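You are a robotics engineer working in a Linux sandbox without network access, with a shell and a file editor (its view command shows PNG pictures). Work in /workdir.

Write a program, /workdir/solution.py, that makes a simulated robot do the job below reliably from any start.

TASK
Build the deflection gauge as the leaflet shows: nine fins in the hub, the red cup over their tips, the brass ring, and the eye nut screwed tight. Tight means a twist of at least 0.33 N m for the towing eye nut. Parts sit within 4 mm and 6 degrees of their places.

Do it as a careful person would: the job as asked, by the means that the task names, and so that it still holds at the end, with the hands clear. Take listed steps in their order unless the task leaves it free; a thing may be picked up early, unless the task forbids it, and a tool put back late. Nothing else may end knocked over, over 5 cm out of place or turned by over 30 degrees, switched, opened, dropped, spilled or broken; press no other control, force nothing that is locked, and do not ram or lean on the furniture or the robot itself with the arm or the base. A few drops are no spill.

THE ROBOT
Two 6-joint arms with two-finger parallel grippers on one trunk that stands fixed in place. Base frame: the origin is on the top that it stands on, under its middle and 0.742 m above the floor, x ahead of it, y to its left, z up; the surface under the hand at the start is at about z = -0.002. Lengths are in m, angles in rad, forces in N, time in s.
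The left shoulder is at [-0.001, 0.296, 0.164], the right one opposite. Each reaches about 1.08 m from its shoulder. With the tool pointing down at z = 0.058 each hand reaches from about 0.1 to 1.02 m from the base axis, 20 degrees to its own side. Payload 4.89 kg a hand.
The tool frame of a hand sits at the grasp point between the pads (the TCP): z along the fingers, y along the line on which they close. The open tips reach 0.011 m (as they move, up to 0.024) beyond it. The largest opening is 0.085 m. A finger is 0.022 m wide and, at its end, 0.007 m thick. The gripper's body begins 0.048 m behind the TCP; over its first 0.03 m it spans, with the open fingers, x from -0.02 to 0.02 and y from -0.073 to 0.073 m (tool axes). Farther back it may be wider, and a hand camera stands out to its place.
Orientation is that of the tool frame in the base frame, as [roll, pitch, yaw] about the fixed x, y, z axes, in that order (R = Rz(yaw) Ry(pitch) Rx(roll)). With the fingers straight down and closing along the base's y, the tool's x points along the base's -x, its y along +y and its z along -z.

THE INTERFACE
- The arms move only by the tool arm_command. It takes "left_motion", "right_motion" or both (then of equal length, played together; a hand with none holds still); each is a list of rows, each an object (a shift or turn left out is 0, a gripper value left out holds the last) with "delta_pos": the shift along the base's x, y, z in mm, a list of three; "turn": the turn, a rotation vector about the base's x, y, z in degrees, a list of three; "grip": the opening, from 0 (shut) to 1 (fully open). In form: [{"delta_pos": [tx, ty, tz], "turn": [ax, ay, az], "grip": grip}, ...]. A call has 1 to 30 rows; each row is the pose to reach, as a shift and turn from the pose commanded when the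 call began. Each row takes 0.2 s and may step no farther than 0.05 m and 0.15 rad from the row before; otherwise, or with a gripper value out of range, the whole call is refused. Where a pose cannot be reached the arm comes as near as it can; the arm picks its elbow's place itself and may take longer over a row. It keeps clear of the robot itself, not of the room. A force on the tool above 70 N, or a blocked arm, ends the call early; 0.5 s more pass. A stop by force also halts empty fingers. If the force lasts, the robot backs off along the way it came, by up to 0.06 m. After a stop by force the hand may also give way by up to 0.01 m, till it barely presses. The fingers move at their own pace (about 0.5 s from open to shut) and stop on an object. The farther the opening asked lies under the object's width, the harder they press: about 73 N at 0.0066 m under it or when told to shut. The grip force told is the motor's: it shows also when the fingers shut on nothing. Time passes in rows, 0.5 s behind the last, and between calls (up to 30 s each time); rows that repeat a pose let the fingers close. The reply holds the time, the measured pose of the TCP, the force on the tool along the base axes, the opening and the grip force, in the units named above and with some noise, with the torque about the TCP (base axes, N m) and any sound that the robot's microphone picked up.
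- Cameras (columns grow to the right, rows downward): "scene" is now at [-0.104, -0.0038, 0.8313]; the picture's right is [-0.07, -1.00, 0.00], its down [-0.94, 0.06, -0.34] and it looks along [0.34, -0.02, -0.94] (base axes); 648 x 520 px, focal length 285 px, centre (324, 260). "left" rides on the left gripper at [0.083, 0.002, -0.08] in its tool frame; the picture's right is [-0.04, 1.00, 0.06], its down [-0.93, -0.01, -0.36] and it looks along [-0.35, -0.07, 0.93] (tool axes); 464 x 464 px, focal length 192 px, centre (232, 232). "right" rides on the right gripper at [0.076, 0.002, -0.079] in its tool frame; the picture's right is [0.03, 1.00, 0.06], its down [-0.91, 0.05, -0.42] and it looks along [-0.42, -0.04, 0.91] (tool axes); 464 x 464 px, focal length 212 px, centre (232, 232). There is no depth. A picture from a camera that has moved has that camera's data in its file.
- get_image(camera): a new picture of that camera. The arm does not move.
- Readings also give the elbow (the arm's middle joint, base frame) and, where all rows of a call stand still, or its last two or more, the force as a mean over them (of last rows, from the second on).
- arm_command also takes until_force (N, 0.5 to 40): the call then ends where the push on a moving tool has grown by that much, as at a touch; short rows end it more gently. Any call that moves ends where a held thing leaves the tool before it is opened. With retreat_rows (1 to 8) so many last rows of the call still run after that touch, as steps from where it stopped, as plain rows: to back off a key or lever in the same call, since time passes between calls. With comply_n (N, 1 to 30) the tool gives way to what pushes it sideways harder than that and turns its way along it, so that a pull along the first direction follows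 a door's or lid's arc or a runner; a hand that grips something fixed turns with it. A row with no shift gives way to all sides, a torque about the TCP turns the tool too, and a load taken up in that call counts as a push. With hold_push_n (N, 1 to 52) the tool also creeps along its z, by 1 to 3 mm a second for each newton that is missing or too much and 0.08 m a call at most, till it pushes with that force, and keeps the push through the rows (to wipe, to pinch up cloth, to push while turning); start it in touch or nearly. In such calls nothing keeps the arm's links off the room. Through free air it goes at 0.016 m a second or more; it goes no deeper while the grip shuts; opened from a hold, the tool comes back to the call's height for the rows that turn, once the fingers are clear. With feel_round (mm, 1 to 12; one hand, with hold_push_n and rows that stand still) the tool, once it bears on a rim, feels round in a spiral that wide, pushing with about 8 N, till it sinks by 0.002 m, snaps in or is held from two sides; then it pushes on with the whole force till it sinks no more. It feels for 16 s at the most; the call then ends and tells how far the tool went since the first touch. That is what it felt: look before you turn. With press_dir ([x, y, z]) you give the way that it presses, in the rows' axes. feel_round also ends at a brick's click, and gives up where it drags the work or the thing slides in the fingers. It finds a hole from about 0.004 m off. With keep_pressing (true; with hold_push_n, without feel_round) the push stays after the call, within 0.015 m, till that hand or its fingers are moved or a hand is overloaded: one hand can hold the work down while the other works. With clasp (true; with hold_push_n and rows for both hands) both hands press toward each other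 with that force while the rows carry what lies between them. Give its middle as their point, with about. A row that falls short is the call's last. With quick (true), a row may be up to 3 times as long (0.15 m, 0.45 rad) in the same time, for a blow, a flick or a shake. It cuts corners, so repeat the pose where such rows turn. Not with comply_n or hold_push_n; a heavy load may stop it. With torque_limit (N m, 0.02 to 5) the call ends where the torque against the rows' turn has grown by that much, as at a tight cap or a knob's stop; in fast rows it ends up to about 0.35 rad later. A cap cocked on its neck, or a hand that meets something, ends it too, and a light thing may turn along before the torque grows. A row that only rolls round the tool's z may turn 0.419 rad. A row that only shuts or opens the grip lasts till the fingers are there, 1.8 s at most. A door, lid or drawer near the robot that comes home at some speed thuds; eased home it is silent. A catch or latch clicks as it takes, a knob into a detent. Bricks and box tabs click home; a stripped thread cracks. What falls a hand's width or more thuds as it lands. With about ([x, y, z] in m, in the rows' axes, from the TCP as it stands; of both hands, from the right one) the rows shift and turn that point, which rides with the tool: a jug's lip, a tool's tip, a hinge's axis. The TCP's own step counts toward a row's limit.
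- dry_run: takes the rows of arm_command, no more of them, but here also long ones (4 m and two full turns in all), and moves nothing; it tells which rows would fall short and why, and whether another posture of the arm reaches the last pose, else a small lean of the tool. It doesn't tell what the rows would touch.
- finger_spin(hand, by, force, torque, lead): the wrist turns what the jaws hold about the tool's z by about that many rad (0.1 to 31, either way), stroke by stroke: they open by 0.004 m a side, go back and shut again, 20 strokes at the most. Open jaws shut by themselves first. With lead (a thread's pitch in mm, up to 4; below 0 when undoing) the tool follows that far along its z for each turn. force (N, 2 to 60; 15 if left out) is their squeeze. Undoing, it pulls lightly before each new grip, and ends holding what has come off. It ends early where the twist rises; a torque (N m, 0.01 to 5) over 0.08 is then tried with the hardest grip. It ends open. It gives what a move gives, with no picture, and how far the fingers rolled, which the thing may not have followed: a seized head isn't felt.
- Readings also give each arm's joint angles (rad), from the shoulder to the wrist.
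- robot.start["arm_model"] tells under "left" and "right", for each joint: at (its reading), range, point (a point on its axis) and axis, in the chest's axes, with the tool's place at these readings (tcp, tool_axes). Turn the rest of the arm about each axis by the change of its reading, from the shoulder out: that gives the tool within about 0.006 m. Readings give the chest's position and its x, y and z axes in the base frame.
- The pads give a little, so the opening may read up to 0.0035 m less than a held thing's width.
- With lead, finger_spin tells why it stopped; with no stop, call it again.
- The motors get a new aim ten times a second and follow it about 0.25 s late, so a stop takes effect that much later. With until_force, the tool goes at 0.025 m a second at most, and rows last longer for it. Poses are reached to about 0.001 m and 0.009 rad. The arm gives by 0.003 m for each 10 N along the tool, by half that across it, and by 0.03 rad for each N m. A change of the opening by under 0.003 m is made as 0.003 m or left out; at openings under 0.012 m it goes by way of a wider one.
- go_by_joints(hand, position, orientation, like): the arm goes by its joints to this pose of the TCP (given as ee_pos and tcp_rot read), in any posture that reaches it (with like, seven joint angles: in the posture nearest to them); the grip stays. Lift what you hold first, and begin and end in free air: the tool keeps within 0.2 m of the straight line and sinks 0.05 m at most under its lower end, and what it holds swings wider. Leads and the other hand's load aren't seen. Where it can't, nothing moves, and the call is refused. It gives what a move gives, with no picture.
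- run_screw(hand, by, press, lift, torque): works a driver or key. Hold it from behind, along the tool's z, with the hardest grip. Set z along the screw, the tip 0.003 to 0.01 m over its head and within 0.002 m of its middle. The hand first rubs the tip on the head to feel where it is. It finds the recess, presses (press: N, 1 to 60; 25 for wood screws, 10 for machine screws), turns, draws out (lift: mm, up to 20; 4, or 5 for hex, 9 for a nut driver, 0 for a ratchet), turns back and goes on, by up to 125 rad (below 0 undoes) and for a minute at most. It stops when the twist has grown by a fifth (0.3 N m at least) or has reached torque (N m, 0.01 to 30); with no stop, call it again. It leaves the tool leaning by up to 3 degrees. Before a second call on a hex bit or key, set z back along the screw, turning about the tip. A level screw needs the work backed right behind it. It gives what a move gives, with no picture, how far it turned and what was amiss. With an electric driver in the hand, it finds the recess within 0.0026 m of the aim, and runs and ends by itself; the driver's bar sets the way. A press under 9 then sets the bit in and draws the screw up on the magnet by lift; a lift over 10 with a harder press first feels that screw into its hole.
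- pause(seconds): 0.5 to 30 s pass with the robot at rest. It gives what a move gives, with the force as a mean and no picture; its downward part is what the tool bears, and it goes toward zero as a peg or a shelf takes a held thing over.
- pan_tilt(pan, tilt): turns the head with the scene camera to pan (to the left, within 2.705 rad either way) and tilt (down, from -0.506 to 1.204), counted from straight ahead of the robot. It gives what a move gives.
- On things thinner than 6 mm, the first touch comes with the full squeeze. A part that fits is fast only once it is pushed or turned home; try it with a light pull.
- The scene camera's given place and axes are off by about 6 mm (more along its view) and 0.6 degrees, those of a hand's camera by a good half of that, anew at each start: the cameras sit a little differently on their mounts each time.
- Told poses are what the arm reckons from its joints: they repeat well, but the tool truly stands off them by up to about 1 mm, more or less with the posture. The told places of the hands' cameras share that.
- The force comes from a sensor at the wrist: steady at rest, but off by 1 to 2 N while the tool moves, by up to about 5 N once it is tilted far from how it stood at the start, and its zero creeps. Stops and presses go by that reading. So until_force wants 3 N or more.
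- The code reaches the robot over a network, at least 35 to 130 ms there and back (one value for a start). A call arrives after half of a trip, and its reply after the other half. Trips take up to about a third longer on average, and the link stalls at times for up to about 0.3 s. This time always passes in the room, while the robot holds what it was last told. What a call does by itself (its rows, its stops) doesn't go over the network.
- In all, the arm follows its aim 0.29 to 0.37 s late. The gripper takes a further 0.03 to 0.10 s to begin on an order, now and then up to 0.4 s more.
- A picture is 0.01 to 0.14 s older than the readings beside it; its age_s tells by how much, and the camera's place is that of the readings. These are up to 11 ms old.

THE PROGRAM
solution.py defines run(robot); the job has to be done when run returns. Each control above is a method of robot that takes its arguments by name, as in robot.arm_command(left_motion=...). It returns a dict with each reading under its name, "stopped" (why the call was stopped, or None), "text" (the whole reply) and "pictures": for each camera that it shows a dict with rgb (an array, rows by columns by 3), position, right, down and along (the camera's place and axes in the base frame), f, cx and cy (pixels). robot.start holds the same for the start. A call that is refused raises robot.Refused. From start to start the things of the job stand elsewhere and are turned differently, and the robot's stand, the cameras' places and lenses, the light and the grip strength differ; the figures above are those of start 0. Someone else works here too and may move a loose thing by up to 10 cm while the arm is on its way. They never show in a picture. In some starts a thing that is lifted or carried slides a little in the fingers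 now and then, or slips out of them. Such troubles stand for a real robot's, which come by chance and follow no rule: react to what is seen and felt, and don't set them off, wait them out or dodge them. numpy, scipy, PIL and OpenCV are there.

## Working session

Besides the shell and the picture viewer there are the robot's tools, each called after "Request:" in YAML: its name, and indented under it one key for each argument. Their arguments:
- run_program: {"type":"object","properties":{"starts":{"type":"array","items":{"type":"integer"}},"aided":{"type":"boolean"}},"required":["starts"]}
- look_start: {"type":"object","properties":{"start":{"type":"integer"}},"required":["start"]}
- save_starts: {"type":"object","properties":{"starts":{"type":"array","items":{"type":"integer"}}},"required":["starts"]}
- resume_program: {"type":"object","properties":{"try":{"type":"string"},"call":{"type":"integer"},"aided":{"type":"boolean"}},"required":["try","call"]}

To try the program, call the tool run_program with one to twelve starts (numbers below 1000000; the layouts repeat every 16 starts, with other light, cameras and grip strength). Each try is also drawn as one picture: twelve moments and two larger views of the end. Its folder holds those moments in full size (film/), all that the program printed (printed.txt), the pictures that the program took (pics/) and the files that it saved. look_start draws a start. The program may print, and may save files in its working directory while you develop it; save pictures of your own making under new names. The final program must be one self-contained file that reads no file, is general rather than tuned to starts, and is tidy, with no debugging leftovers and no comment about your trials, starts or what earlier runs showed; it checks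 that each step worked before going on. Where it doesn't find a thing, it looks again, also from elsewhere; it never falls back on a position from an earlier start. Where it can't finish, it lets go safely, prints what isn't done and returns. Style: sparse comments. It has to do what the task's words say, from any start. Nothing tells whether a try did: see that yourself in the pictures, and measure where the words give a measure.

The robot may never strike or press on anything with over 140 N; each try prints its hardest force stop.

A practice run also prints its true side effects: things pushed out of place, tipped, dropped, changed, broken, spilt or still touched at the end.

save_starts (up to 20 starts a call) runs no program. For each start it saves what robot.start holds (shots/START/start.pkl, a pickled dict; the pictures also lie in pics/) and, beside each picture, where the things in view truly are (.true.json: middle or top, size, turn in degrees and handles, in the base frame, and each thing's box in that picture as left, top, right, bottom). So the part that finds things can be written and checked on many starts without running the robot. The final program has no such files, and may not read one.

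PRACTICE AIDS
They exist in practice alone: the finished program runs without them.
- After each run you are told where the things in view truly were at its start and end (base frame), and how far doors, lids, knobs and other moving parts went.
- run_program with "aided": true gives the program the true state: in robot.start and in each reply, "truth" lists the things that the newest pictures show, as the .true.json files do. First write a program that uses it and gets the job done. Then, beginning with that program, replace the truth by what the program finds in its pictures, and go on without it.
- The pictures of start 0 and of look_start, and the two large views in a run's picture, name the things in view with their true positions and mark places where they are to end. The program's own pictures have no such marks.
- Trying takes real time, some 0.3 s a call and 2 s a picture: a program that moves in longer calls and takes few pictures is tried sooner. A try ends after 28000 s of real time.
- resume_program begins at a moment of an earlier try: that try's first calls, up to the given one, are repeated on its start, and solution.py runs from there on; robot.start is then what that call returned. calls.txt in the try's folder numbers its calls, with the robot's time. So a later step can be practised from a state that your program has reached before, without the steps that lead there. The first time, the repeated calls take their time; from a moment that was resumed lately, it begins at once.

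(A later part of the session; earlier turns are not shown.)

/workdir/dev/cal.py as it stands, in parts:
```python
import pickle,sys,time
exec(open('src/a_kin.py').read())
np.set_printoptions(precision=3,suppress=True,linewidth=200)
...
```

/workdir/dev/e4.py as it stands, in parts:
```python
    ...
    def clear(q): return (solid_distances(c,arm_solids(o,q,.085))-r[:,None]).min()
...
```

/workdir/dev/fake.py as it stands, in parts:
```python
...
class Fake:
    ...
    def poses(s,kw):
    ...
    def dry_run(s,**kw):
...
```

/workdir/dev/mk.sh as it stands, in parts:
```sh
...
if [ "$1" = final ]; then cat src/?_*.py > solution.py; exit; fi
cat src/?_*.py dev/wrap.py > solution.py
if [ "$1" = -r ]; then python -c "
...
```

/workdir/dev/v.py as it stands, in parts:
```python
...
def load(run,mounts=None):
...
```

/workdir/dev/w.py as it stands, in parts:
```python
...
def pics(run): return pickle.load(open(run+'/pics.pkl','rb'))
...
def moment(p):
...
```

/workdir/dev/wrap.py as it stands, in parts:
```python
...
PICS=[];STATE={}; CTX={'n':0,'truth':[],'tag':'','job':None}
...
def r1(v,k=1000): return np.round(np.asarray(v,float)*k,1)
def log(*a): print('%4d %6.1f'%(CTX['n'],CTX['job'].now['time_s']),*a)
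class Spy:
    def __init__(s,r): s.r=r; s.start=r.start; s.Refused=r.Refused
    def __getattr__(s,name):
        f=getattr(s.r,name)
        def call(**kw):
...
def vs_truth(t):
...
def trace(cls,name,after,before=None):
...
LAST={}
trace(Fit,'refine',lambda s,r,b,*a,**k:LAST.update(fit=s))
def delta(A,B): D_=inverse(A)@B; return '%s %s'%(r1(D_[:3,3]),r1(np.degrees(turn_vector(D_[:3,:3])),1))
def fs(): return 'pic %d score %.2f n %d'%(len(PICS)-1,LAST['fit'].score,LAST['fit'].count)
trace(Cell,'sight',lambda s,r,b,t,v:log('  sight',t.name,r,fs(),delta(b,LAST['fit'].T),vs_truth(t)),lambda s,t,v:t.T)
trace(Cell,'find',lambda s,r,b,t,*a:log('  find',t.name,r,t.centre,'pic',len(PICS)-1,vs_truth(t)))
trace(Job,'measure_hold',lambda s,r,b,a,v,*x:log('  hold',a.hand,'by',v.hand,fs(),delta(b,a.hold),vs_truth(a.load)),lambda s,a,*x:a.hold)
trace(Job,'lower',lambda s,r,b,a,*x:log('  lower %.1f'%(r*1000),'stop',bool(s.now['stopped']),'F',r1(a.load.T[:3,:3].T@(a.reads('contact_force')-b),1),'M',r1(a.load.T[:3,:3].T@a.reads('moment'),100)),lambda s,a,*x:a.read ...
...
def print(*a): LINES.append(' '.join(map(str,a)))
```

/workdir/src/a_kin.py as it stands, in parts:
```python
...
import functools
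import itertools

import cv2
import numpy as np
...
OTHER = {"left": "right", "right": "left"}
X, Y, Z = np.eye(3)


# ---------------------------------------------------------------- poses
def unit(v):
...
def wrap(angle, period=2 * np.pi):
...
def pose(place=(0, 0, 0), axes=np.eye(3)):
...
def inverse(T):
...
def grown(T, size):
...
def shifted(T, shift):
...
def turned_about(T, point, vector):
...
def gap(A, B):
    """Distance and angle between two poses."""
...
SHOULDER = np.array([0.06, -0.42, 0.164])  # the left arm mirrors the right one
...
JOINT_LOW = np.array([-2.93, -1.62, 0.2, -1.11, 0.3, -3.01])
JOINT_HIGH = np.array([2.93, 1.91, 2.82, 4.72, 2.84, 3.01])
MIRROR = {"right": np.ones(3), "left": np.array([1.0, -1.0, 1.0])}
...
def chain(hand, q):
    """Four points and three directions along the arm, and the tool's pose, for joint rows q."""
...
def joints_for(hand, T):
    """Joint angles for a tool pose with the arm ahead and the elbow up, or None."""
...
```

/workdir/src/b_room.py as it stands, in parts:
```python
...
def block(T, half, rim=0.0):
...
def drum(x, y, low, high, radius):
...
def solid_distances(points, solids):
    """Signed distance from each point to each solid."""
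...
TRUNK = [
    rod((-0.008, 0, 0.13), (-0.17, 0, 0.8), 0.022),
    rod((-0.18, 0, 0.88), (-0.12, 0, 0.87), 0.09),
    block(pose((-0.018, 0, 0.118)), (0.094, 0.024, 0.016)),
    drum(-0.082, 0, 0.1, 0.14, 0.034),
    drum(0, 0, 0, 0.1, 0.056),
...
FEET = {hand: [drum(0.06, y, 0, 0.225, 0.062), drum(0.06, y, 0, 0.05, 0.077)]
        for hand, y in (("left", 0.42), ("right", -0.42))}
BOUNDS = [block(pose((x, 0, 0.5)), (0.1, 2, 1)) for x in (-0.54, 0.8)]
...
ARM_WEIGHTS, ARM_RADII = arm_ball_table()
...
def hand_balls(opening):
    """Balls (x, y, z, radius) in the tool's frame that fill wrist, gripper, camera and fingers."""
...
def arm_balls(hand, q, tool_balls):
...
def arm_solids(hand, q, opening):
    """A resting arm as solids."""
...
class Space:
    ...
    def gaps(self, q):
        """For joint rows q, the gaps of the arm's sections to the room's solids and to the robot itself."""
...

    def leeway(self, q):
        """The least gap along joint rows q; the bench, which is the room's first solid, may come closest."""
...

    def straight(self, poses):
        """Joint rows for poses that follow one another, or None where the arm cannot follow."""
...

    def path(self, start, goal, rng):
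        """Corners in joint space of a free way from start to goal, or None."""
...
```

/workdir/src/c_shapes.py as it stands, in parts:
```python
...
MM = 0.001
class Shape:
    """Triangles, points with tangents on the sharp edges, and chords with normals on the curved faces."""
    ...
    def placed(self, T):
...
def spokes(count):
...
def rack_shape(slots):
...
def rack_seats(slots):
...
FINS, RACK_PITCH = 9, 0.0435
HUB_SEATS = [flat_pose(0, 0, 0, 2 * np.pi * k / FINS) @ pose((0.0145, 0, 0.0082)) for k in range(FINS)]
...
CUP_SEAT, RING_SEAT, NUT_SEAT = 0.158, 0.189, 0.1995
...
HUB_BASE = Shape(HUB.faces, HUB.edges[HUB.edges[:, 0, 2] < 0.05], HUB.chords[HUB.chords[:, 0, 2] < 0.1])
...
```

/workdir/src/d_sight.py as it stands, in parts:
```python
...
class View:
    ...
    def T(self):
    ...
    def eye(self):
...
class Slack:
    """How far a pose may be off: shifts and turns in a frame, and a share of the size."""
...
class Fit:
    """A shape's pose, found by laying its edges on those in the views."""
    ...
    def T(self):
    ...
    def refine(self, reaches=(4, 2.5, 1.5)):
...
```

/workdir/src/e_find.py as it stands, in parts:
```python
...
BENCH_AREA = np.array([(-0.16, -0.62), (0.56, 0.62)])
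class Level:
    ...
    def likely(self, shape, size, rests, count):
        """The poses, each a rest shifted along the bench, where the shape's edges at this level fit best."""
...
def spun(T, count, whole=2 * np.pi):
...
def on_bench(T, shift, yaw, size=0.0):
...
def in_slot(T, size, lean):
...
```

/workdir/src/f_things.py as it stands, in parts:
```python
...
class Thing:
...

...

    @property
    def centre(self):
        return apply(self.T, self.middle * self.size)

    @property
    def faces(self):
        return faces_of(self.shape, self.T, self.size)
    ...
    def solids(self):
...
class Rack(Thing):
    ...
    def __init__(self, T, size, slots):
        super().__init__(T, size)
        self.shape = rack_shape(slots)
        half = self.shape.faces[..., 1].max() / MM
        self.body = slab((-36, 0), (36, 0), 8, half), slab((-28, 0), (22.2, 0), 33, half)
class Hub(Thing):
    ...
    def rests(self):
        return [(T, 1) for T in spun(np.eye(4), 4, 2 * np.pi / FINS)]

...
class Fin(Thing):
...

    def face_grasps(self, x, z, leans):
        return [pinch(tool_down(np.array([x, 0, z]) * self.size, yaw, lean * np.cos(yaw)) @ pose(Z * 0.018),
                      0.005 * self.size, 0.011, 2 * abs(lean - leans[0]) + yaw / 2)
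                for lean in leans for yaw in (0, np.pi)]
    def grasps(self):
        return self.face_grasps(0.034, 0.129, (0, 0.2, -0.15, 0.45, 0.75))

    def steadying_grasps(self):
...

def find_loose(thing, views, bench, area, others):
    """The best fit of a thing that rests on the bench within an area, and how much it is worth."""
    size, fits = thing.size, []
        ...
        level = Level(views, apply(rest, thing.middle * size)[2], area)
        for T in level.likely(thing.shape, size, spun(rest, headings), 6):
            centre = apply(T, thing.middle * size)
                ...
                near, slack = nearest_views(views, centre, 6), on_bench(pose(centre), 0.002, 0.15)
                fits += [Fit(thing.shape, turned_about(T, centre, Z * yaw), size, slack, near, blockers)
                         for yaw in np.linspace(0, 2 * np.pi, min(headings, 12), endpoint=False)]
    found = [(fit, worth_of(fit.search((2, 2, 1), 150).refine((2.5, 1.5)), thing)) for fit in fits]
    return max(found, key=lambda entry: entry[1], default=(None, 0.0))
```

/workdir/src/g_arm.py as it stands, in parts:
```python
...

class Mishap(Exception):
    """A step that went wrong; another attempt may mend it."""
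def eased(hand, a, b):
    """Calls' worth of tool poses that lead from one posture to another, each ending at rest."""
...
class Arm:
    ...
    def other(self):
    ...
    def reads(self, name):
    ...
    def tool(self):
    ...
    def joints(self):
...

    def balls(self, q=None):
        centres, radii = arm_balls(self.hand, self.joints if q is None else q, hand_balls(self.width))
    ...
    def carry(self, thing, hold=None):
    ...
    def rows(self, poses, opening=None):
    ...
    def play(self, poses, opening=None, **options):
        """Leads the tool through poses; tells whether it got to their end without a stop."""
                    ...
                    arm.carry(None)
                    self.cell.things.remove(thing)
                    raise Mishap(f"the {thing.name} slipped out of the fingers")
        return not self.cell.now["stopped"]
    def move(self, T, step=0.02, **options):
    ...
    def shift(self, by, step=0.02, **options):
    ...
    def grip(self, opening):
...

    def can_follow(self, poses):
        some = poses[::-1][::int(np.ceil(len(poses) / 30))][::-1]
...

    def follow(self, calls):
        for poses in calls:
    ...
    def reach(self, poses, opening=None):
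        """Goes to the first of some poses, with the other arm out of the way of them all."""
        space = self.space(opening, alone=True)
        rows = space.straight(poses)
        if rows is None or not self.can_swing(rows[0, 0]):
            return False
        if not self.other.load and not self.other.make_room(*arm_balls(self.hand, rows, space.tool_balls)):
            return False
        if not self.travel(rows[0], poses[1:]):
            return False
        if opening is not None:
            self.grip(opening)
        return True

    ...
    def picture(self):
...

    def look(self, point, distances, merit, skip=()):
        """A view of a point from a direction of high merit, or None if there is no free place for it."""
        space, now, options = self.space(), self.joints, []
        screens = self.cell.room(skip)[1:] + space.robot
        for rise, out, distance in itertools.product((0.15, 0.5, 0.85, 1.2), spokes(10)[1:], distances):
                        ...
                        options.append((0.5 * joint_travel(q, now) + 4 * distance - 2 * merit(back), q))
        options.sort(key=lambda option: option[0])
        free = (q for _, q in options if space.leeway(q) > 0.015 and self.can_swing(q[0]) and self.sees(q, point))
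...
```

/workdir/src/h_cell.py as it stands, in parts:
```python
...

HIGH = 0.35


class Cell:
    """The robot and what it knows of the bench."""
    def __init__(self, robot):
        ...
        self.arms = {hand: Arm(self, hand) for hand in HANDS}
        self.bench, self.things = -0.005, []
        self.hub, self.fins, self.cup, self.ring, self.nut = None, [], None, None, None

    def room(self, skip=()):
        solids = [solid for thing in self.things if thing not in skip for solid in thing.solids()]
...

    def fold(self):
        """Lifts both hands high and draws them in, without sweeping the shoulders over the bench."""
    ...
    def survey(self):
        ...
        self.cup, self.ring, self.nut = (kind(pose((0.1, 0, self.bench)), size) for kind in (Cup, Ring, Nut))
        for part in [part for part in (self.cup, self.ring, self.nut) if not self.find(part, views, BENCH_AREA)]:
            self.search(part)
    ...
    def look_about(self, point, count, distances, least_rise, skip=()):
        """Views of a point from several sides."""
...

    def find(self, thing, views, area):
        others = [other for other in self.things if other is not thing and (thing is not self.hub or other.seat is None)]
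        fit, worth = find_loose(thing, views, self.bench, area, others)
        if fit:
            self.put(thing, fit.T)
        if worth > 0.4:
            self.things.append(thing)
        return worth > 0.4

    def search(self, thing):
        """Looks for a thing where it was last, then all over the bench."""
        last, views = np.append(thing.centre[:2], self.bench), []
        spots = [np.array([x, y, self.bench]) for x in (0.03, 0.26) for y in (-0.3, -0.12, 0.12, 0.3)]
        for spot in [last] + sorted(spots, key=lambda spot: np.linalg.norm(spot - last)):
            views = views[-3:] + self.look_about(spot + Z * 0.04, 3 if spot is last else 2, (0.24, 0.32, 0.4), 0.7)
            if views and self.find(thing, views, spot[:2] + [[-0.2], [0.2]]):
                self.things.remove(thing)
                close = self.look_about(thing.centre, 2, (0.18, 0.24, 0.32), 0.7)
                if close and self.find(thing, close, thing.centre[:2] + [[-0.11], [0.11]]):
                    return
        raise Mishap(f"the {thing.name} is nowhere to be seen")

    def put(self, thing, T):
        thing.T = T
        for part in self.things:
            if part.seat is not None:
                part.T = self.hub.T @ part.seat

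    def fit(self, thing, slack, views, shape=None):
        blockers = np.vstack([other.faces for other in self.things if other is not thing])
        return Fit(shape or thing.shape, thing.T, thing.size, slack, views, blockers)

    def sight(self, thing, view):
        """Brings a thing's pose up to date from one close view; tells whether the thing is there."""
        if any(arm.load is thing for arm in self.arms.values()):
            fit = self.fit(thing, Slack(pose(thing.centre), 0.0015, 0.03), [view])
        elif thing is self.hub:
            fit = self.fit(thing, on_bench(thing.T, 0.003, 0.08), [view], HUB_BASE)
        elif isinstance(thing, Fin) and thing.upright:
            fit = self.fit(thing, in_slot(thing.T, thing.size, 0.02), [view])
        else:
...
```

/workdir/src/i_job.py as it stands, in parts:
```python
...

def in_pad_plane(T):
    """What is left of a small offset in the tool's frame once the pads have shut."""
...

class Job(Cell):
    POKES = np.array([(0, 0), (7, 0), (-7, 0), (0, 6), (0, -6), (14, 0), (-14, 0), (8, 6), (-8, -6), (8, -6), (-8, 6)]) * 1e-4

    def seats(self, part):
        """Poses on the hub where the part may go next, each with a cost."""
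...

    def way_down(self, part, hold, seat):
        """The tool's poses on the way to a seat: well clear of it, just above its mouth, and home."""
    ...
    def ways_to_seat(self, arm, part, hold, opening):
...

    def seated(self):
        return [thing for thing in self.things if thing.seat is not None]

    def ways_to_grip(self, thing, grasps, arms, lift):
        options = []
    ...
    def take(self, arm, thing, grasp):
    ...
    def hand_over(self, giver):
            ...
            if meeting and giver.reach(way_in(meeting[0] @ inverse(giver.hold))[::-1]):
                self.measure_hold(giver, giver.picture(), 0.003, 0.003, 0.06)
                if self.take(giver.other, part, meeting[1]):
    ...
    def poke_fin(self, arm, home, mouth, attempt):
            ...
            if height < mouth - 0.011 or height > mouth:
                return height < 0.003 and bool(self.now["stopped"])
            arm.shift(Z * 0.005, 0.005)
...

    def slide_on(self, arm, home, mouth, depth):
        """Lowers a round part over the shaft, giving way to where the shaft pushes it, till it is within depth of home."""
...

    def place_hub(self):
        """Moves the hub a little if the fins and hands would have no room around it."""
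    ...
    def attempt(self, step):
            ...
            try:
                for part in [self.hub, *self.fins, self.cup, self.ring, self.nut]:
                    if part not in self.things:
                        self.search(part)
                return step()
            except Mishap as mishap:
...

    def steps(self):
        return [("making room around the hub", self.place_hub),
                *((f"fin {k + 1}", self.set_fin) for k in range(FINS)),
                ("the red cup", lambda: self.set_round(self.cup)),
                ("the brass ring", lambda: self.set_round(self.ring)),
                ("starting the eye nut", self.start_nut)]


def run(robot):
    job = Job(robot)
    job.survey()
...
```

```bash
cd /workdir && export OMP_NUM_THREADS=1 OPENBLAS_NUM_THREADS=1; sed -i 's/_print/print/' dev/t.py; python dev/t.py | sed 's/  */ /g'
```

```text
start5 16 [-0.5 -0.3 -0.2] tilt 1/0 | [0.66, 0.66, 0.6, 0.51, 0.42, 0.44] [-0.5 0.2 0.2] -0.3 | left [-0. -0.5 -0.4] tilt 1/0 0.1
start5 18 [ 0.1 -0.4 -0.4] tilt 0/0 | [0.42, 0.41, 0.39, 0.35, 0.33, 0.27] [ 0.1 -0. -0.3] -0.0 | left [-0. -0.3 -0.1] tilt 0/0 0.1
start5 20 [0.7 0.2 0.3] tilt 0/0 | [0.64, 0.67, 0.57, 0.49, 0.44, 0.39] [-0.1 -0.1 0.2] 0.3 | left [0.8 0.3 0.1] tilt 0/0 0.1
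start5 22 [ 0.5 -0.2 0.4] tilt 1/0 | [0.66, 0.66, 0.58, 0.52, 0.45, 0.4] [0.5 0.2 1.4] -0.3 | left [-0.1 -0.4 -1. ] tilt 1/0 0.1
start5 24 [ 0.9 -0.2 -2.5] tilt 1/0 | [0.66, 0.66, 0.62, 0.58, 0.52, 0.45] [ 0.5 0.1 -1.3] 0.1 | left [ 0.4 -0.2 -1.2] tilt 1/0 0.1
start5 26 [-0.8 0.4 -1.4] tilt 0/0 | [0.65, 0.63, 0.54, 0.51, 0.47, 0.35] [0.1 0.1 0. ] 0.3 | left [-0.8 0.2 -1.4] tilt 0/0 0.1
start5 28 [ 0.8 -0. -0.6] tilt 0/0 | [0.62, 0.62, 0.6, 0.49, 0.47, 0.4] [-0.1 -0.1 -0.5] 0.3 | left [ 0.9 0.1 -0.1] tilt 0/0 0.1
start5 30 [ 0.9 0.4 -0.1] tilt 1/0 | [0.53, 0.54, 0.54, 0.43, 0.4, 0.37] [-0.8 0.1 -2. ] -0.1 | left [1.6 0.4 1.9] tilt 1/0 0.1
start5 32 [-0.2 -0. 0.4] tilt 0/0 | [0.64, 0.61, 0.6, 0.62, 0.46, 0.34] [0.9 0.1 0.5] -1.0 | left [-1.2 -0.1 -0. ] tilt 0/0 0.1
start5 34 [0.1 0.3 0. ] tilt 0/0 | [0.67, 0.67, 0.58, 0.53, 0.39, 0.37] [-0.1 -0.2 -0.1] -0.2 | left [0.2 0.5 0.1] tilt 0/0 0.1
start5 36 [ 1.3 -0.2 -5.4] tilt 2/0 | [0.8, 0.8, 0.77, 0.65, 0.61, 0.48] [ 0.9 0.1 -3.6] -0.9 | left [ 0.3 -0.3 -1.7] tilt 2/0 0.1
start5 38 [ 0.4 -0.6 -0.3] tilt 0/0 | [0.81, 0.79, 0.78, 0.6, 0.53, 0.38] [-0.6 -0.2 -0.6] 0.3 | left [ 1. -0.5 0.3] tilt 0/0 0.1
start5 40 [0.1 0.2 0.2] tilt 1/0 | [0.67, 0.68, 0.65, 0.59, 0.58, 0.52] [ 0.2 -0. -0.2] -0.4 | left [-0.1 0.2 0.4] tilt 1/0 0.1
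start0 15 [ 0.3 -0.3 -0.3] tilt 0/0 | [0.45, 0.51, 0.47, 0.51, 0.4, 0.34] [-2.3 0.3 -8.8] 1.3 | left [ 2.3 -0.6 8.5] tilt 0/1 0.1
start0 17 [ 1.1 -0.3 0.1] tilt 0/0 | [0.46, 0.44, 0.43, 0.36, 0.3, 0.22] [ 0.2 -0.1 0.4] -0.1 | left [ 0.9 -0.2 -0.3] tilt 0/0 0.1
start0 19 [-0.3 -0.1 0.7] tilt 0/0 | [0.42, 0.46, 0.43, 0.39, 0.3, 0.25] [-1. -0.1 -0.7] 0.3 | left [ 0.6 -0. 1.4] tilt 0/0 0.1
start0 21 [ 0. -0.1 -0.3] tilt 0/0 | [0.55, 0.55, 0.55, 0.53, 0.44, 0.42] [ 0.1 -0.2 -0.1] 0.9 | left [-0.1 0.1 -0.2] tilt 0/0 0.1
start0 23 [-0.5 -0.3 0.7] tilt 0/0 | [0.54, 0.52, 0.48, 0.45, 0.35, 0.37] [-0.4 -0. 1. ] 0.1 | left [-0.1 -0.2 -0.3] tilt 0/0 0.1
start0 25 [-0.2 0.1 0.2] tilt 0/0 | [0.56, 0.58, 0.49, 0.47, 0.34, 0.31] [-0.7 -0.3 0.4] 0.3 | left [ 0.4 0.4 -0.2] tilt 0/0 0.1
start0 27 [-0.6 0.5 -3.4] tilt 1/0 | [0.5, 0.5, 0.5, 0.45, 0.36, 0.32] [-0.8 -0.3 -2.6] 0.5 | left [ 0.2 0.8 -0.8] tilt 1/0 0.1
start0 29 [ 0.7 0.3 -7.6] tilt 2/0 | [0.59, 0.62, 0.56, 0.57, 0.42, 0.42] [ 0.7 -0.2 -6.3] -0.5 | left [ 0. 0.5 -1.3] tilt 2/0 0.1
start0 31 [-0.3 0.3 0.1] tilt 0/0 | [0.53, 0.57, 0.45, 0.47, 0.43, 0.39] [-1.7 -0.3 -1.7] 0.6 | left [1.4 0.7 1.8] tilt 0/0 0.1
start0 33 [-0.1 -0.3 -0.1] tilt 0/0 | [0.71, 0.7, 0.64, 0.58, 0.56, 0.53] [-0.5 0. 0.3] 0.2 | left [ 0.4 -0.3 -0.4] tilt 0/0 0.1
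start0 35 [ 1.5 0. -5.3] tilt 2/0 | [0.74, 0.74, 0.72, 0.67, 0.59, 0.52] [ 2.3 0.2 -2.4] -1.2 | left [-0.9 -0.2 -3. ] tilt 2/1 0.1
start0 37 [ 0.3 -0.7 0. ] tilt 0/0 | [0.72, 0.74, 0.67, 0.63, 0.6, 0.4] [ 0.1 -0.3 0.6] 0.3 | left [ 0.2 -0.4 -0.6] tilt 0/0 0.1
start1 16 [-0.3 -0.5 0.3] tilt 0/0 | [0.62, 0.64, 0.63, 0.57, 0.5, 0.43] [-0.3 0.1 0. ] -0.5 | left [-0. -0.6 0.2] tilt 0/0 0.1
start1 18 [ 0.8 -0.2 -0. ] tilt 0/0 | [0.61, 0.62, 0.52, 0.49, 0.45, 0.46] [1.2 0. 1.5] 0.3 | left [-0.4 -0.2 -1.5] tilt 0/0 0.1
start1 20 [ 0.6 0.6 -0.9] tilt 0/0 | [0.57, 0.58, 0.48, 0.46, 0.44, 0.42] [ 1. -0.2 0.7] 0.4 | left [-0.4 0.8 -1.6] tilt 0/0 0.1
start1 22 [0.4 0. 0.9] tilt 0/0 | [0.6, 0.57, 0.49, 0.47, 0.47, 0.39] [ 0.5 -0.2 1.4] 0.1 | left [-0.2 0.2 -0.5] tilt 0/0 0.1
start1 24 [ 0.8 0. -0.2] tilt 0/0 | [0.64, 0.64, 0.63, 0.57, 0.48, 0.42] [ 0.1 -0.1 0.4] 0.2 | left [ 0.7 0.2 -0.6] tilt 0/0 0.1
start1 26 [ 0.1 -0.3 -23.6] tilt 1/0 | [0.5, 0.55, 0.59, 0.54, 0.64, 0.6] [ 0.4 -0.2 -23.5] -0.6 | left [-0.2 -0.1 -0.1] tilt 1/0 0.1
start3 15 [-0.3 -0.1 -0. ] tilt 0/0 | [0.67, 0.69, 0.69, 0.54, 0.54, 0.36] [-0.6 -0.3 -0.4] -0.0 | left [0.3 0.2 0.4] tilt 0/0 0.1
start3 17 [ 1. -0.1 0.7] tilt 0/0 | [0.69, 0.68, 0.54, 0.52, 0.53, 0.41] [ 0.5 -0.4 0.9] -0.7 | left [ 0.4 0.3 -0.2] tilt 0/0 0.1
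start3 19 [ -0. -0.5 -22.2] tilt 1/0 | [0.54, 0.53, 0.56, 0.49, 0.57, 0.49] [ -0.2 -0.4 -22.1] 0.1 | left [ 0.2 -0.1 -0.1] tilt 1/0 0.1
```

```bash
cd /workdir && export OMP_NUM_THREADS=1 OPENBLAS_NUM_THREADS=1; cat > dev/t.py <<'E'
exec(open('dev/w.py').read())
P=pics('runs/016_start0')
for k in (38,39):
    j,v=moment(P[k]); a=j.arms[v.hand]; T=a.tool@pose(Z*.07); q=joints_for(a.hand,T)
    c,r=arm_balls(a.hand,q,hand_balls(a.width))
    for name,S in(('trunk',TRUNK),('foot',FEET['left']),('other',arm_solids(a.other.hand,a.other.joints,.016))):
        d=solid_distances(c[0],S)-r[:,None]; i,s=np.unravel_index(d.argmin(),d.shape); print(k,name,s,'ball',i-len(ARM_RADII),c[0][i],r[i],r1(d.min()))
    print(T[:3,3],T[:3,0])
E
python dev/t.py; grep -h "DRY\|out of reach" runs/016*/log.txt | cut -c1-170 | grep -o "the arm would[^;]*\|(row [0-9]*: [a-z ]*" | sed 's/(row [0-9]*: //' | sort | uniq -c; cat dev/fake.py
```

```text
38 trunk 0 ball -16 [-0.0495 -0.1436  0.5028] 0.066 63.2
38 foot 0 ball 6 [0.0961 0.3116 0.1339] 0.025 27.3
38 other 0 ball 29 [0.0007 0.325  0.1182] 0.017 24.1
[0.0301 0.2737 0.0411] [ 0.8668  0.4986 -0.002 ]
39 trunk 0 ball -16 [-0.0497 -0.1434  0.5025] 0.066 62.9
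39 foot 0 ball 29 [0.0717 0.3165 0.1182] 0.017 25.2
39 other 0 ball 29 [0.0717 0.3165 0.1182] 0.017 30.8
[0.0299 0.2749 0.0413] [ 0.7067 -0.7075 -0.002 ]
      1 the arm would me
      1 the arm would meet the other 
     27 the arm would meet the other arm
      4 the arm would meet the robot
# kinematic stand-in: planning only, perception = belief
import sys,glob,pickle,time,traceback
for f in sorted(glob.glob('src/?_*.py')): exec(compile(open(f).read(),f,'exec'))
np.set_printoptions(precision=3,suppress=True,linewidth=200)
class Fake:
    class Refused(Exception): pass
    def __init__(s,last):
        s.q={h:np.delete(last[h+'_joint angles'],2) for h in HANDS}; s.w={h:.016 for h in HANDS}; s.t=0; s.calls=0; s.start=s.reply(); s.want={}
    def reply(s,stopped=None):
        r={'stopped':stopped,'time_s':s.t,'text':''}
        for h in HANDS:
            T=tool_at(h,s.q[h]); r.update({h+'_ee_pos':T[:3,3],h+'_tcp_rot':Rotation.from_matrix(T[:3,:3]).as_euler('xyz'),h+'_joint angles':np.insert(s.q[h],2,0),h+'_width':s.w[h],h+'_contact_force':np.zeros(3),h+'_moment':np.zeros(3)})
        return r
    def poses(s,kw):
        h=[k for k in kw if k.endswith('_motion')][0][:-7]; A=tool_at(h,s.q[h]); rows=kw[h+'_motion']; assert len(rows)<=30,len(rows)
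        return h,[A]+[pose(A[:3,3]+np.array(r['delta_pos'])*MM,turn(np.radians(r['turn']))@A[:3,:3]) for r in rows],rows
    def dry_run(s,**kw):
        h,P,_=s.poses(kw); return {'text':'every row' if all(joints_for(h,T) is not None for T in P[1:]) else 'no'}
    def arm_command(s,**kw):
        h,P,rows=s.poses(kw); s.calls+=1; s.t+=.2*len(rows)+.6
        g=np.array([gap(A,B) for A,B in zip(P,P[1:])]).max(0); assert g[0]<=.05 and g[1]<=.42,g
        s.q[h]=joints_for(h,P[-1]); assert s.q[h] is not None
        if 'grip' in rows[-1]: s.w[h]=rows[-1]['grip']*FULL_OPEN or s.want[h]
        return s.reply()
class Dry(Job):
    def sight(s,t,v): return True
    def measure_hold(s,*a): pass
    def lower(s,arm,home,heights,force): arm.move(home); s.now['stopped']='x'; return 0.
    def take(s,arm,t,g):
        s.robot.want[arm.hand]=g.width; r=super().take(arm,t,g); s.notes.append('%s%s%s'%(arm.hand[0].upper(),'%.1f'%g.cost if g.cost else '','' if r else '!')); return r
Arm.picture=lambda s:None
SURV=sorted(glob.glob('runs/01[45]_*'),key=lambda r:int(r.split('start')[1])%16)
def make(r):
    z,th,last=pickle.load(open(r+'/scene.pkl','rb')); j=Dry(Fake(last)); j.bench=z; j.notes=[]
    for k,T,s,slots in th:
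        t=Rack(T,s,slots) if k=='Rack' else globals()[k](T,s); j.things.append(t)
        if k=='Fin': j.fins.append(t)
        elif k in('Hub','Cup','Ring','Nut'): setattr(j,k.lower(),t)
    return j
def play(j,name):
    t0=time.time(); h0=j.hub.T[:2,3].copy(); ok=True
    try:
        for n,step in j.steps():
            step(); j.notes.append('|')
    except Mishap as e: j.notes.append('FAIL %s: %s'%(n,e)); ok=False
    print(name,h0,j.hub.T[:2,3],''.join(j.notes),'sim %d calls %d cpu %d'%(j.robot.t,j.robot.calls,time.time()-t0),flush=True); return ok
if __name__=='__main__':
    for r in eval('SURV[%s]'%sys.argv[1]): play(make(r),r[14:])
```

```bash
cd /workdir && python - <<'E'
import re
def sub(f,a,b,n=1):
    s=open(f).read(); assert s.count(a)>=1,(f,a); open(f,'w').write(s.replace(a,b) if n==0 else s.replace(a,b,n))
def cut(f,start,end,new):
    s=open(f).read(); i=s.index(start); j=s.index(end,i) if end else len(s); open(f,'w').write(s[:i]+new+s[j:])
open('dev/ed.py','w').write('''def sub(f,a,b,n=1):
    s=open(f).read(); assert s.count(a)>=1,(f,a); open(f,'w').write(s.replace(a,b) if n==0 else s.replace(a,b,n))
def cut(f,start,end,new):
    s=open(f).read(); i=s.index(start); j=s.index(end,i) if end else len(s); open(f,'w').write(s[:i]+new+s[j:])
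A,B,C,D_,E,F,G,H,I=sorted(__import__('glob').glob('src/?_*.py'))[:9]
''')
F,G,H,I='src/f_things.py','src/g_arm.py','src/h_cell.py','src/i_job.py'
# things
sub(F,'''    def face_grasps(self, x, z, leans):''','''    def face_grasps(self, x, z, leans, cost=0.0):''')
sub(F,'''0.011, 2 * abs(lean - leans[0]) + yaw / 2)''','''0.011, cost + 2 * abs(lean - leans[0]) + yaw / 2)''')
sub(F,'''        return self.face_grasps(0.034, 0.129, (0, 0.2, -0.15, 0.45, 0.75))''',
'''        return self.face_grasps(0.034, 0.129, (0.1, 0.2, 0.45, 0.75)) + self.face_grasps(0.04, 0.13, (0, -0.15, -0.3), 0.5)''')
sub(F,'''        return [(T, 1) for T in spun(np.eye(4), 4, 2 * np.pi / FINS)]''','''        return [(np.eye(4), 36)]''')
sub(F,'def find_loose(thing, views, bench, area, others):','def find_loose(thing, shape, views, bench, area, others):')
sub(F,'level.likely(thing.shape,','level.likely(shape,')
sub(F,'Fit(thing.shape, turned_about','Fit(shape, turned_about')
cut(F,'    found = [(fit, worth_of(fit.search',None,'''    return [fit.search((2, 2, 1), 150).refine((2.5, 1.5)) for fit in fits]
''')
sub(F,'"""The best fit of a thing that rests on the bench within an area, and how much it is worth."""','"""Fits of a thing at the likeliest places where it may rest on the bench within an area."""')
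# arm
sub(G,'''                    self.cell.things.remove(thing)
                    raise Mishap(f"the {thing.name} slipped out of the fingers")''','''                    self.cell.things.remove(thing)
                    self.cell.lose(thing, "slipped out of the fingers")''')
cut(G,'    def can_follow','    def follow','''    def can_follow(self, way, onward):
        some = way[::-1][::int(np.ceil(len(way) / (30 - len(onward))))][::-1]
        try:
            return "every row" in self.cell.robot.dry_run(**self.rows([*some, *onward]))["text"]
        except self.cell.robot.Refused:
            return False

    def travel(self, q, onward=()):
        """Goes to a posture by a free way, if there is one and the onward poses can follow."""
        space = self.space()
        if self.load:  # a load may slide down on the way
            lower = inverse(self.tool) @ shifted(self.load.T, -Z * 0.02)
            space.tool_balls = np.vstack([space.tool_balls, self.load.balls(lower)])
        corners = space.path(self.joints, q, self.cell.rng)
        if corners is None:
            return False
        calls = [poses for a, b in zip(corners, corners[1:]) for poses in eased(self.hand, a, b)]
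        if not self.can_follow(list(itertools.chain(*calls)), onward):
            return False
        self.follow(calls)
        return True

    def rise(self):
        for height in (HIGH + 0.05, HIGH, HIGH - 0.07):
            q = joints_for(self.hand, shifted(self.tool, Z * (height - self.tool[2, 3])))
            if self.tool[2, 3] > height - 0.02 or q is not None and self.space().leeway(q) > 0.015 and self.travel(q):
                return

''')
sub(G,'''        if not self.travel(rows[0], poses[1:]):''','''        if not self.travel(rows[0], poses[1:] + [shifted(poses[-1], 0.003 * out) for out in spokes(4)[1:]]):''')
sub(G,'''        screens = self.cell.room(skip)[1:] + space.robot''','''        screens = self.cell.solids(skip) + space.robot''')
sub(G,'''class Mishap(Exception):''','''HIGH = 0.35


class Mishap(Exception):''')
sub(H,'''HIGH = 0.35


''','')
# cell
sub(H,'''        self.bench, self.things = -0.005, []''','''        self.bench, self.things, self.missing = -0.005, [], []''')
cut(H,'    def room(self','    def fold','''    def solids(self, skip=()):
        return [solid for thing in self.things if thing not in skip for solid in thing.solids()]

    def room(self, skip=()):
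        unknown = [drum(*self.hub.T[:2, 3], 0, 0.22, 0.18)] if self.hub in self.missing else []
        return [block(pose(Z * (self.bench - 0.05)), (2, 2, 0.05))] + BOUNDS + unknown + self.solids(skip)

    def seated(self):
        return [thing for thing in self.things if thing.seat is not None]

    def group(self, thing):
        """A thing and the parts that sit on it."""
        return [thing] + (self.seated() if thing is self.hub else [])

    def whole_shape(self, thing):
        return sum((part.shape.placed(grown(inverse(thing.T) @ part.T, 1 / thing.size)) for part in self.group(thing)), Shape())

    def holder(self, thing):
        return next((arm for arm in self.arms.values() if arm.load is thing), None)

    def seats(self, part):
        """Poses on the hub where the part may go next, each with a cost."""
        if not isinstance(part, Fin):
            height = {self.cup: CUP_SEAT, self.ring: RING_SEAT, self.nut: NUT_SEAT}[part]
            return [(0.0, T) for T in spun(pose(Z * height * part.size), 16)]
        slots = [grown(seat, part.size) for seat in HUB_SEATS]
        filled = [any(fin.seat is not None and np.allclose(fin.seat, T) for fin in self.fins) for T in slots]
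        return [(0.0 if filled[k - 1] or not any(filled) else 3.0 if filled[(k + 1) % FINS] else 6.0, slots[k])
                for k in range(FINS) if not filled[k]]

''')
cut(H,'        for part in [part for part in (self.cup','    def look(self','''        self.missing = [part for part in (self.cup, self.ring, self.nut) if not self.find(part, views, BENCH_AREA)]

''')
cut(H,'    def find(self',None,'''    def find(self, thing, views, area):
        """Seeks a thing on the bench and in the free slots; tells whether it was found."""
        others = [other for other in self.things if other not in self.group(thing)]
        found = [(fit, None) for fit in find_loose(thing, self.whole_shape(thing), views, self.bench, area, others)]
        for T, seat in self.berths(thing):
            fit = Fit(thing.shape, T, thing.size, in_slot(T, thing.size, 0.02), views, np.vstack([other.faces for other in others]))
            found.append((fit.search((2, 1), 200).refine((2.5, 1.5)), seat))
        worth, (fit, seat) = max(((worth_of(entry[0], thing), entry) for entry in found), key=first, default=(0, (None, None)))
        if worth < 0.4:
            return False
        self.put(thing, fit.T)
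        thing.seat = seat
        if thing not in self.things:
            self.things.append(thing)
        return True

    def berths(self, thing):
        """Poses off the bench into which a thing may have fallen, each with its seat if that is on the hub."""
        if isinstance(thing, Fin):
            slots = [T for rack in self.things if isinstance(rack, Rack) for T in rack.slots]
            slots = [T for T in slots if all(fin is thing or gap(T, fin.T)[0] > 0.01 for fin in self.fins)]
            return [(T, None) for T in slots] + [(self.hub.T @ seat, seat) for _, seat in self.seats(thing)]
        return [(self.hub.T @ seat, seat) for _, seat in self.seats(thing)[:1]] if thing in (self.cup, self.ring) else []

    def search(self, thing):
        """Looks for a thing where it was last, then all over the bench."""
        for arm in self.arms.values():
            arm.rise()
        last, views, skip = np.append(thing.centre[:2], self.bench), [], self.group(thing)
        spots = [np.array([x, y, self.bench]) for x in (0.03, 0.26) for y in (-0.3, -0.12, 0.12, 0.3)]
        for spot in [last] + sorted(spots, key=lambda spot: np.linalg.norm(spot - last)):
            views = views[-3:] + self.look_about(spot + Z * 0.04, 3 if spot is last else 2, (0.24, 0.32, 0.4), 0.7, skip)
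            if views and self.find(thing, views, spot[:2] + [[-0.2], [0.2]]):
                close = self.look_about(thing.centre, 2, (0.18, 0.24, 0.32, 0.4), 0.7, skip)
                if close and self.find(thing, close, thing.centre[:2] + [[-0.11], [0.11]]):
                    self.missing.remove(thing)
                    return
        raise Mishap(f"the {thing.name} is nowhere to be seen")

    def put(self, thing, T):
        change = T @ inverse(thing.T)
        for part in self.group(thing):
            part.T = change @ part.T
        thing.T = T

    def blockers(self, skip):
        return np.vstack([thing.faces for thing in self.things if thing not in skip])

    def sight(self, thing, view):
        """Brings a thing's pose up to date from one close view; tells whether the thing is there."""
        if self.holder(thing):
            slack = Slack(pose(thing.centre), 0.0015, 0.03)
        elif isinstance(thing, Fin) and thing.upright:
            slack = in_slot(thing.T, thing.size, 0.02)
        else:
            slack = on_bench(pose(thing.centre), 0.003, 0.08)
        fit = Fit(self.whole_shape(thing), thing.T, thing.size, slack, [view], self.blockers(self.group(thing)))
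        if worth_of(fit.search((4, 2, 1)).refine(), thing) < 0.3:
            return False
        self.put(thing, fit.T)
        if thing is self.hub:  # the fins have play, so only the hub's own edges tell its exact place
            fit = Fit(HUB_BASE, thing.T, thing.size, on_bench(thing.T, 0.001, 0.02), [view], self.blockers([thing]))
            self.put(thing, fit.refine((2.5, 1.5)).T)
        return True

    def lose(self, thing, how="is no longer where it was"):
        thing.seat = None
        self.missing.append(thing)
        raise Mishap(f"the {thing.name} {how}")
''')
sub(F,'''        self.shape = rack_shape(slots)
''','''        self.shape, self.slots = rack_shape(slots), [T @ grown(seat, size) for seat in rack_seats(slots)]
''')
sub('src/a_kin.py','''X, Y, Z = np.eye(3)
''','''X, Y, Z = np.eye(3)
first = operator.itemgetter(0)
''')
sub('src/a_kin.py','import itertools\n','import itertools\nimport operator\n')
for f in (G,I): sub(f,'key=lambda option: option[0]','key=first',0)
# job
cut(I,'    def seats(self','    def way_down','')
cut(I,'    def seated(self','    def ways_to_grip','')
cut(I,'    rows = space.straight(poses)\n    leeway','def in_pad_plane','''    rows = space.straight(poses)
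    leeway, robot_gap = (-1.0, -1.0) if rows is None else space.margins(rows)
    if leeway < 0.001:
        return np.inf
    out = np.hypot(*(chain("right", rows)[0][:, 3, :2] - SHOULDER[:2]).T).min()
    limit = np.minimum(rows - JOINT_LOW, JOINT_HIGH - rows).min()
    return np.maximum([0.01 - leeway, 0.035 - robot_gap, 0.22 - out, 0.15 - limit], 0) @ (150, 30, 20, 5)


''')
cut('src/b_room.py','    def leeway','    def straight','''    def margins(self, q):
        """Along joint rows q, the least gap to anything and that to the robot's other parts."""
        room, robot = self.gaps(q)
        room[:, ::len(self.room)] *= 5  # the bench, which is the room's first solid, may come closest
        return min(room.min(), robot.min() - 0.008), robot[:, :-1].min()

    def leeway(self, q):
        return self.margins(q)[0]

''')
sub(I,'self.measure_hold(giver, giver.picture(), 0.003, 0.003, 0.06)','self.measure_hold(giver, giver.picture())')
cut(I,'    def measure_hold','    def lower','''    def slid(self, arm, view):
        """The best fit of a load that may have slid between the pads."""
        part, blockers = arm.load, self.blockers([arm.load])
        slack = Slack(arm.tool @ pose(Z * 0.006), (0.003, 0.0003 if view.hand == arm.hand else 0.001, 0.003), (0.002, 0.05, 0.002))
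        fits = [Fit(part.shape, shifted(part.T, -Z * drop), part.size, slack, [view], blockers) for drop in np.arange(5) * 0.007]
        return max((fit.search().refine() for fit in fits), key=lambda fit: fit.score)

    def measure_hold(self, arm, view):
        fit = self.slid(arm, view)
        if fit.score > 0.35:
            arm.carry(arm.load, in_pad_plane(inverse(arm.tool) @ fit.T @ inverse(arm.hold)) @ arm.hold)

    def trim_hold(self, arm, view):
        """Lets the load share the errors of the view in which the hub was measured."""
        part, slack = arm.load, Slack(arm.tool, (0.0005, 0.0003, 0.0003), 0.002)
        fit = Fit(part.shape, part.T, part.size, slack, [view], self.blockers([part])).refine((2.5, 1.5))
        arm.carry(part, inverse(arm.tool) @ fit.T)

    def bring(self, arm, doubtful):
        """Takes the load over its seat and aligns it there by eye; gives the seat."""
        part = arm.load
        if doubtful:
            across = arm.tool[:3, 1]
            view = arm.other.look(part.centre, (0.17, 0.22, 0.3), lambda back: abs(back @ across) - 0.55, [part])
            self.measure_hold(arm, view or arm.picture())
        for _, seat in self.ways_to_seat(arm, part, arm.hold, arm.width + 0.012)[:4]:
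            if arm.reach(self.way_down(part, arm.hold, seat)):
                view = arm.picture()
                if not self.sight(self.hub, view):
                    self.lose(self.hub)
                if not doubtful and gap(self.slid(arm, view).T, part.T)[0] > 0.0025:
                    return self.bring(arm, True)
                self.trim_hold(arm, view)
                return seat
        raise Mishap(f"there is no free way to the hub with the {part.name}")

''')
sub(I,'return height < 0.003 and bool(self.now["stopped"])','return abs(height) < 0.003 and bool(self.now["stopped"])')
cut(I,'    def slide_on','    def place_hub','''    def slide_on(self, arm, home, mouth, _):
        """Lowers a round part over the shaft, giving way to where the shaft pushes it."""
        free, height = arm.reads("contact_force"), mouth
        for _ in range(6):
            height = self.lower(arm, home, np.linspace(height, -0.007, int(min(height / MM + 7, 28))), 5)
            if height < 0.002 or height > mouth:
                return abs(height + 0.001) < 0.003 and bool(self.now["stopped"])
            push = (arm.reads("contact_force") - free) * (1, 1, 0)
            home, height = shifted(home, unit(push) * min(0.0003 * np.linalg.norm(push), 0.0008)), height + 0.002
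            arm.shift(Z * 0.003, 0.003)
        return False

    def leave(self, arm, T):
        """Lets go of a seated part and makes sure that it stays in a pose."""
        part = arm.load
        self.let_go(arm)
        part.T = T
        if not self.sight(part, arm.picture()):
            if not any(self.sight(part, view) for view in self.look_about(part.centre, 2, (0.2, 0.28), 0.3, self.group(self.hub))):
                self.lose(part, "did not stay in its place")
        part.T = T

    def set_part(self, parts, push_home):
        arm = self.seat_part(parts, push_home)
        self.leave(arm, self.hub.T @ arm.load.seat)

    def set_fins(self, count):
        while sum(fin.seat is not None for fin in self.fins) < count:
            self.set_part([fin for fin in self.fins if fin.seat is None], self.poke_fin)

    def set_round(self, part):
        if part.seat is None:
            self.set_part([part], self.slide_on)

    def roll(self, arm, angle, lead=PITCH, **options):
        """Turns the tool about the nut's axis; an angle over zero screws in."""
        axis, shares = self.nut.T[:3, 3], np.linspace(0, 1, int(abs(angle) / 0.115) + 3)[1:]
        return arm.play([shifted(turned_about(arm.tool, axis, -Z * angle * share), -Z * lead * angle * share / (2 * np.pi))
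                         for share in shares], **options)

    def catch_thread(self, arm, home, mouth, _):
        """Sets the nut on the stud and turns it; tells whether it then holds against a light pull."""
        height, unwound = self.lower(arm, home, mouth - MM * np.arange(16), 4), arm.roll_left
        if height > mouth - 0.001 or not self.now["stopped"]:
            return False
        if all(self.roll(arm, unwound / 2, hold_push_n=6, torque_limit=0.25) for _ in range(2)):
            sunk = arm.tool[2, 3]
            arm.shift(Z * 0.006, MM, until_force=12)
            if arm.tool[2, 3] < sunk + 0.0015:
                return True
        for share in (0.5, 1.0):
            self.roll(arm, (arm.roll_left - unwound) * share)
        return False

    def steady(self, arm):
        """Takes hold of a fin, so that the gauge cannot turn with the nut."""
        options = [way for fin in self.fins for way in self.ways_to_grip(fin, fin.steadying_grasps(), [arm], 0 * Z)]
        if not any(self.take(*option[1:]) for option in sorted(options, key=first)[:12]):
            raise Mishap("the other hand cannot get at a fin to steady the gauge")

    def regrip(self, arm):
        """Takes the nut anew, half a turn back; gives what the wrist reads without a twist."""
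        arm.grip(0.06)
        self.roll(arm, -np.pi, 0.0)
        untwisted = arm.reads("moment")[2]
        arm.grip(0.0)
        return untwisted

    def pull_tight(self, arm, untwisted):
        while arm.roll_left > 0.1:
            self.roll(arm, 0.05)
            if arm.reads("moment")[2] - untwisted >= TWIST:
                return True
        return False

    def screw_nut(self):
        arm = self.holder(self.nut) if self.nut.seat is not None else self.seat_part([self.nut], self.catch_thread)
        if not arm.other.load:
            self.steady(arm.other)
        untwisted, snug = 0.0, False
        for _ in range(40):
            if arm.roll_left < 2.0:
                untwisted = self.regrip(arm)
            if snug and self.pull_tight(arm, untwisted):
                break
            snug = not snug and not self.roll(arm, min(arm.roll_left, np.pi), torque_limit=0.2)
        else:
            raise Mishap("the eye nut does not get tight")
        if self.nut.T[2, 3] - (self.hub.T @ self.nut.seat)[2, 3] > 0.0035:
            raise Mishap("the eye nut binds above its seat")

    def stand_back(self):
        """Lets go of whatever is held, setting a loose part down first, and lifts both hands clear."""
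        for arm in sorted(self.arms.values(), key=lambda arm: arm.load is not self.nut):
            if arm.load:
                self.let_go(arm, 0.03 if arm.load is self.nut else 0.012)
        for arm in self.arms.values():
            arm.rise()

''')
sub(I,'class Job(Cell):\n','PITCH, TWIST = 0.00175, 0.6\n\n\nclass Job(Cell):\n')
sub(G,'''    def balls(self, q=None):''','''    @property
    def roll_left(self):
        """How far the wrist can still turn clockwise."""
        return 2.85 - self.joints[5] * MIRROR[self.hand][1]

    def balls(self, q=None):''')
cut(I,'                for part in [self.hub, *self.fins','                return step()','''                while self.missing:
                    self.search(self.missing[0])
''')
cut(I,'    def steps','def run','''    def steps(self):
        return [("making room around the hub", self.place_hub),
                *((f"fin {k}", functools.partial(self.set_fins, k)) for k in range(1, FINS + 1)),
                ("the red cup", lambda: self.set_round(self.cup)),
                ("the brass ring", lambda: self.set_round(self.ring)),
                ("the eye nut", self.screw_nut),
                ("standing back", self.stand_back)]


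''')
# dev
W='dev/wrap.py'
sub(W,"trace(Job,'measure_hold',lambda s,r,b,a,v,*x:log('  hold',a.hand,'by',v.hand,fs(),delta(b,a.hold),vs_truth(a.load)),lambda s,a,*x:a.hold)",
"""trace(Job,'measure_hold',lambda s,r,b,a,v,*x:log('  hold',a.hand,'by',v.hand,delta(b,a.hold),vs_truth(a.load)),lambda s,a,*x:a.hold)
trace(Job,'trim_hold',lambda s,r,b,a,v,*x:log('  trim',a.hand,fs(),delta(b,a.hold),vs_truth(a.load)),lambda s,a,*x:a.hold)
trace(Job,'slid',lambda s,r,b,a,v:log('  slid pic %d score %.2f n %d'%(len(PICS)-1,r.score,r.count),delta(a.load.T,r.T),vs_truth(a.load)))
trace(Job,'roll',lambda s,r,b,a,an,*x,**k:an>0 and log('  roll %.2f'%an,r,'h %.1f'%((s.nut.T[2,3]-s.hub.T[2,3]-NUT_SEAT*s.nut.size)*1000),'F',a.reads('contact_force'),'M',a.reads('moment'),'w %.1f'%(a.width*1000)))""")
sub(W,"trace(Fit,'refine',lambda s,r,b,*a,**k:LAST.update(fit=s))","""trace(Fit,'refine',lambda s,r,b,*a,**k:LAST.update(fit=s))
_worth=worth_of
def worth_of(f,t): w=_worth(f,t); LAST['worth']=w; LAST['best']=max(LAST.get('best',0),w); return w""")
sub(W,"log('  sight',t.name,r,fs(),","log('  sight',t.name,r,'worth %.2f'%LAST['worth'],fs(),")
sub(W,"trace(Cell,'find',lambda s,r,b,t,*a:log('  find',t.name,r,t.centre,'pic',len(PICS)-1,vs_truth(t)))","trace(Cell,'find',lambda s,r,b,t,*a:log('  find',t.name,r,'worth %.2f'%LAST['best'],t.centre,'pic',len(PICS)-1,vs_truth(t)),lambda *a:LAST.update(best=0))")
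sub(W,"""    def __getattr__(s,name):""","""    def __getattr__(s,name):""")
K='dev/fake.py'
sub(K,"    def measure_hold(s,*a): pass\n","""    def measure_hold(s,*a): pass
    def trim_hold(s,*a): pass
    def slid(s,a,v): return a.load
    def catch_thread(s,arm,home,mouth,_): arm.move(shifted(home,Z*.003)); u=arm.roll_left; s.roll(arm,u/2); s.roll(arm,u/2); return True
    def roll(s,*a,**k): super().roll(*a,**k); return 'torque_limit' not in k
    def pull_tight(s,*a): return True
""")
E
export OMP_NUM_THREADS=1 OPENBLAS_NUM_THREADS=1; (python dev/fake.py 0:8 > /tmp/a.txt 2>&1 & python dev/fake.py 8: > /tmp/b.txt 2>&1; wait); cat /tmp/a.txt /tmp/b.txt | cut -c1-220
```

```text
0 [0.188 0.033] [0.188 0.033] |L|L0.2|L0.2|L0.2|L0.2|L0.2|L0.5|R0.2|R0.2|R|L|L-0.2RL|| sim 435 calls 187 cpu 13
1 [0.158 0.007] [0.19 0.01] L|L|L0.7|L0.7|L0.2|L0.7|L|R0.2|R0.2|R0.2|R|L|L0.2RL|| sim 436 calls 196 cpu 13
18 [0.193 0.017] [0.193 0.017] |L|L0.2|L0.2|L0.2|L0.2|L0.2|R0.2|R0.2|R0.2|R0.4|L|L-0.2RL|| sim 432 calls 183 cpu 13
3 [0.148 0.101] [0.148 0.101] |R|R0.2|R0.2|R0.2|L0.2|L0.5|L0.2|L0.2|R0.5|R|L|L-0.2RL0.4|| sim 413 calls 185 cpu 13
4 [0.13  0.126] [0.13  0.126] |R|R0.2|L0.2|L0.5|L0.2|R0.5|R0.2|R1.6|RL0.2|R|R|L-0.2RL|| sim 430 calls 191 cpu 14
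5 [ 0.126 -0.011] [0.19 0.03] L|L|L0.2|L0.2|L0.2|L0.2|L0.5|L0.2|L0.2|R|R|R0.4|LRL|| sim 455 calls 199 cpu 13
6 [0.208 0.123] [0.208 0.123] |L|L0.2|R0.7|R0.2|R0.2|R0.2|R|L0.5|L0.2|L0.4|L0.4|R-0.2LR|| sim 412 calls 178 cpu 12
7 [0.092 0.191] [0.15 0.11] L|L|L0.7|L0.7|R0.7|R0.7|L0.2|L0.2|L0.7|L2.3|R|R|R-0.2LR|| sim 449 calls 192 cpu 11
8 [ 0.114 -0.026] [0.18 0.06] R|R|R0.2|L0.2|R0.2|R0.2|R0.2|R0.2|R0.2|R|L0.4|R|L-0.2RL0.4|| sim 448 calls 193 cpu 13
9 [ 0.112 -0.002] [ 0.18 -0.06] L|L|L0.5|L0.2|L0.2|R0.2|R0.2|L0.2|L0.2|L0.5|R|R|L0.5RL|| sim 418 calls 187 cpu 13
10 [ 0.128 -0.007] [ 0.19 -0.01] L|L|L0.2|L0.7|L0.5|L0.2|L0.2|L0.2|R0.7|R0.2|R0.4|L|L0.8RL|| sim 444 calls 192 cpu 13
11 [0.148 0.043] [0.18 0.04] L|L|L0.2|L0.2|L0.2|L0.2|L0.2|R0.2|R0.2|R0.5|L|L0.4|R0.1LR|| sim 399 calls 187 cpu 12
13 [0.214 0.123] [0.2  0.11] L|L|L0.2|R0.2|R|L0.2|L0.2|L0.2|L0.2|FAIL fin 9: no hand can get at the fin sim 239 calls 107 cpu 8
14 [0.184 0.006] [0.19 0.01] L|L|L0.2|L0.2|L0.5|L0.2|L0.2|R0.2|R0.2|R0.2|R|L|R-0.2LR|| sim 430 calls 191 cpu 13
15 [0.133 0.015] [0.18 0.02] L|L|L0.2|L0.2|L0.2|L|R0.5|R0.2|R0.2|R0.2|R0.4|L|L0.0RL|| sim 412 calls 190 cpu 13
```

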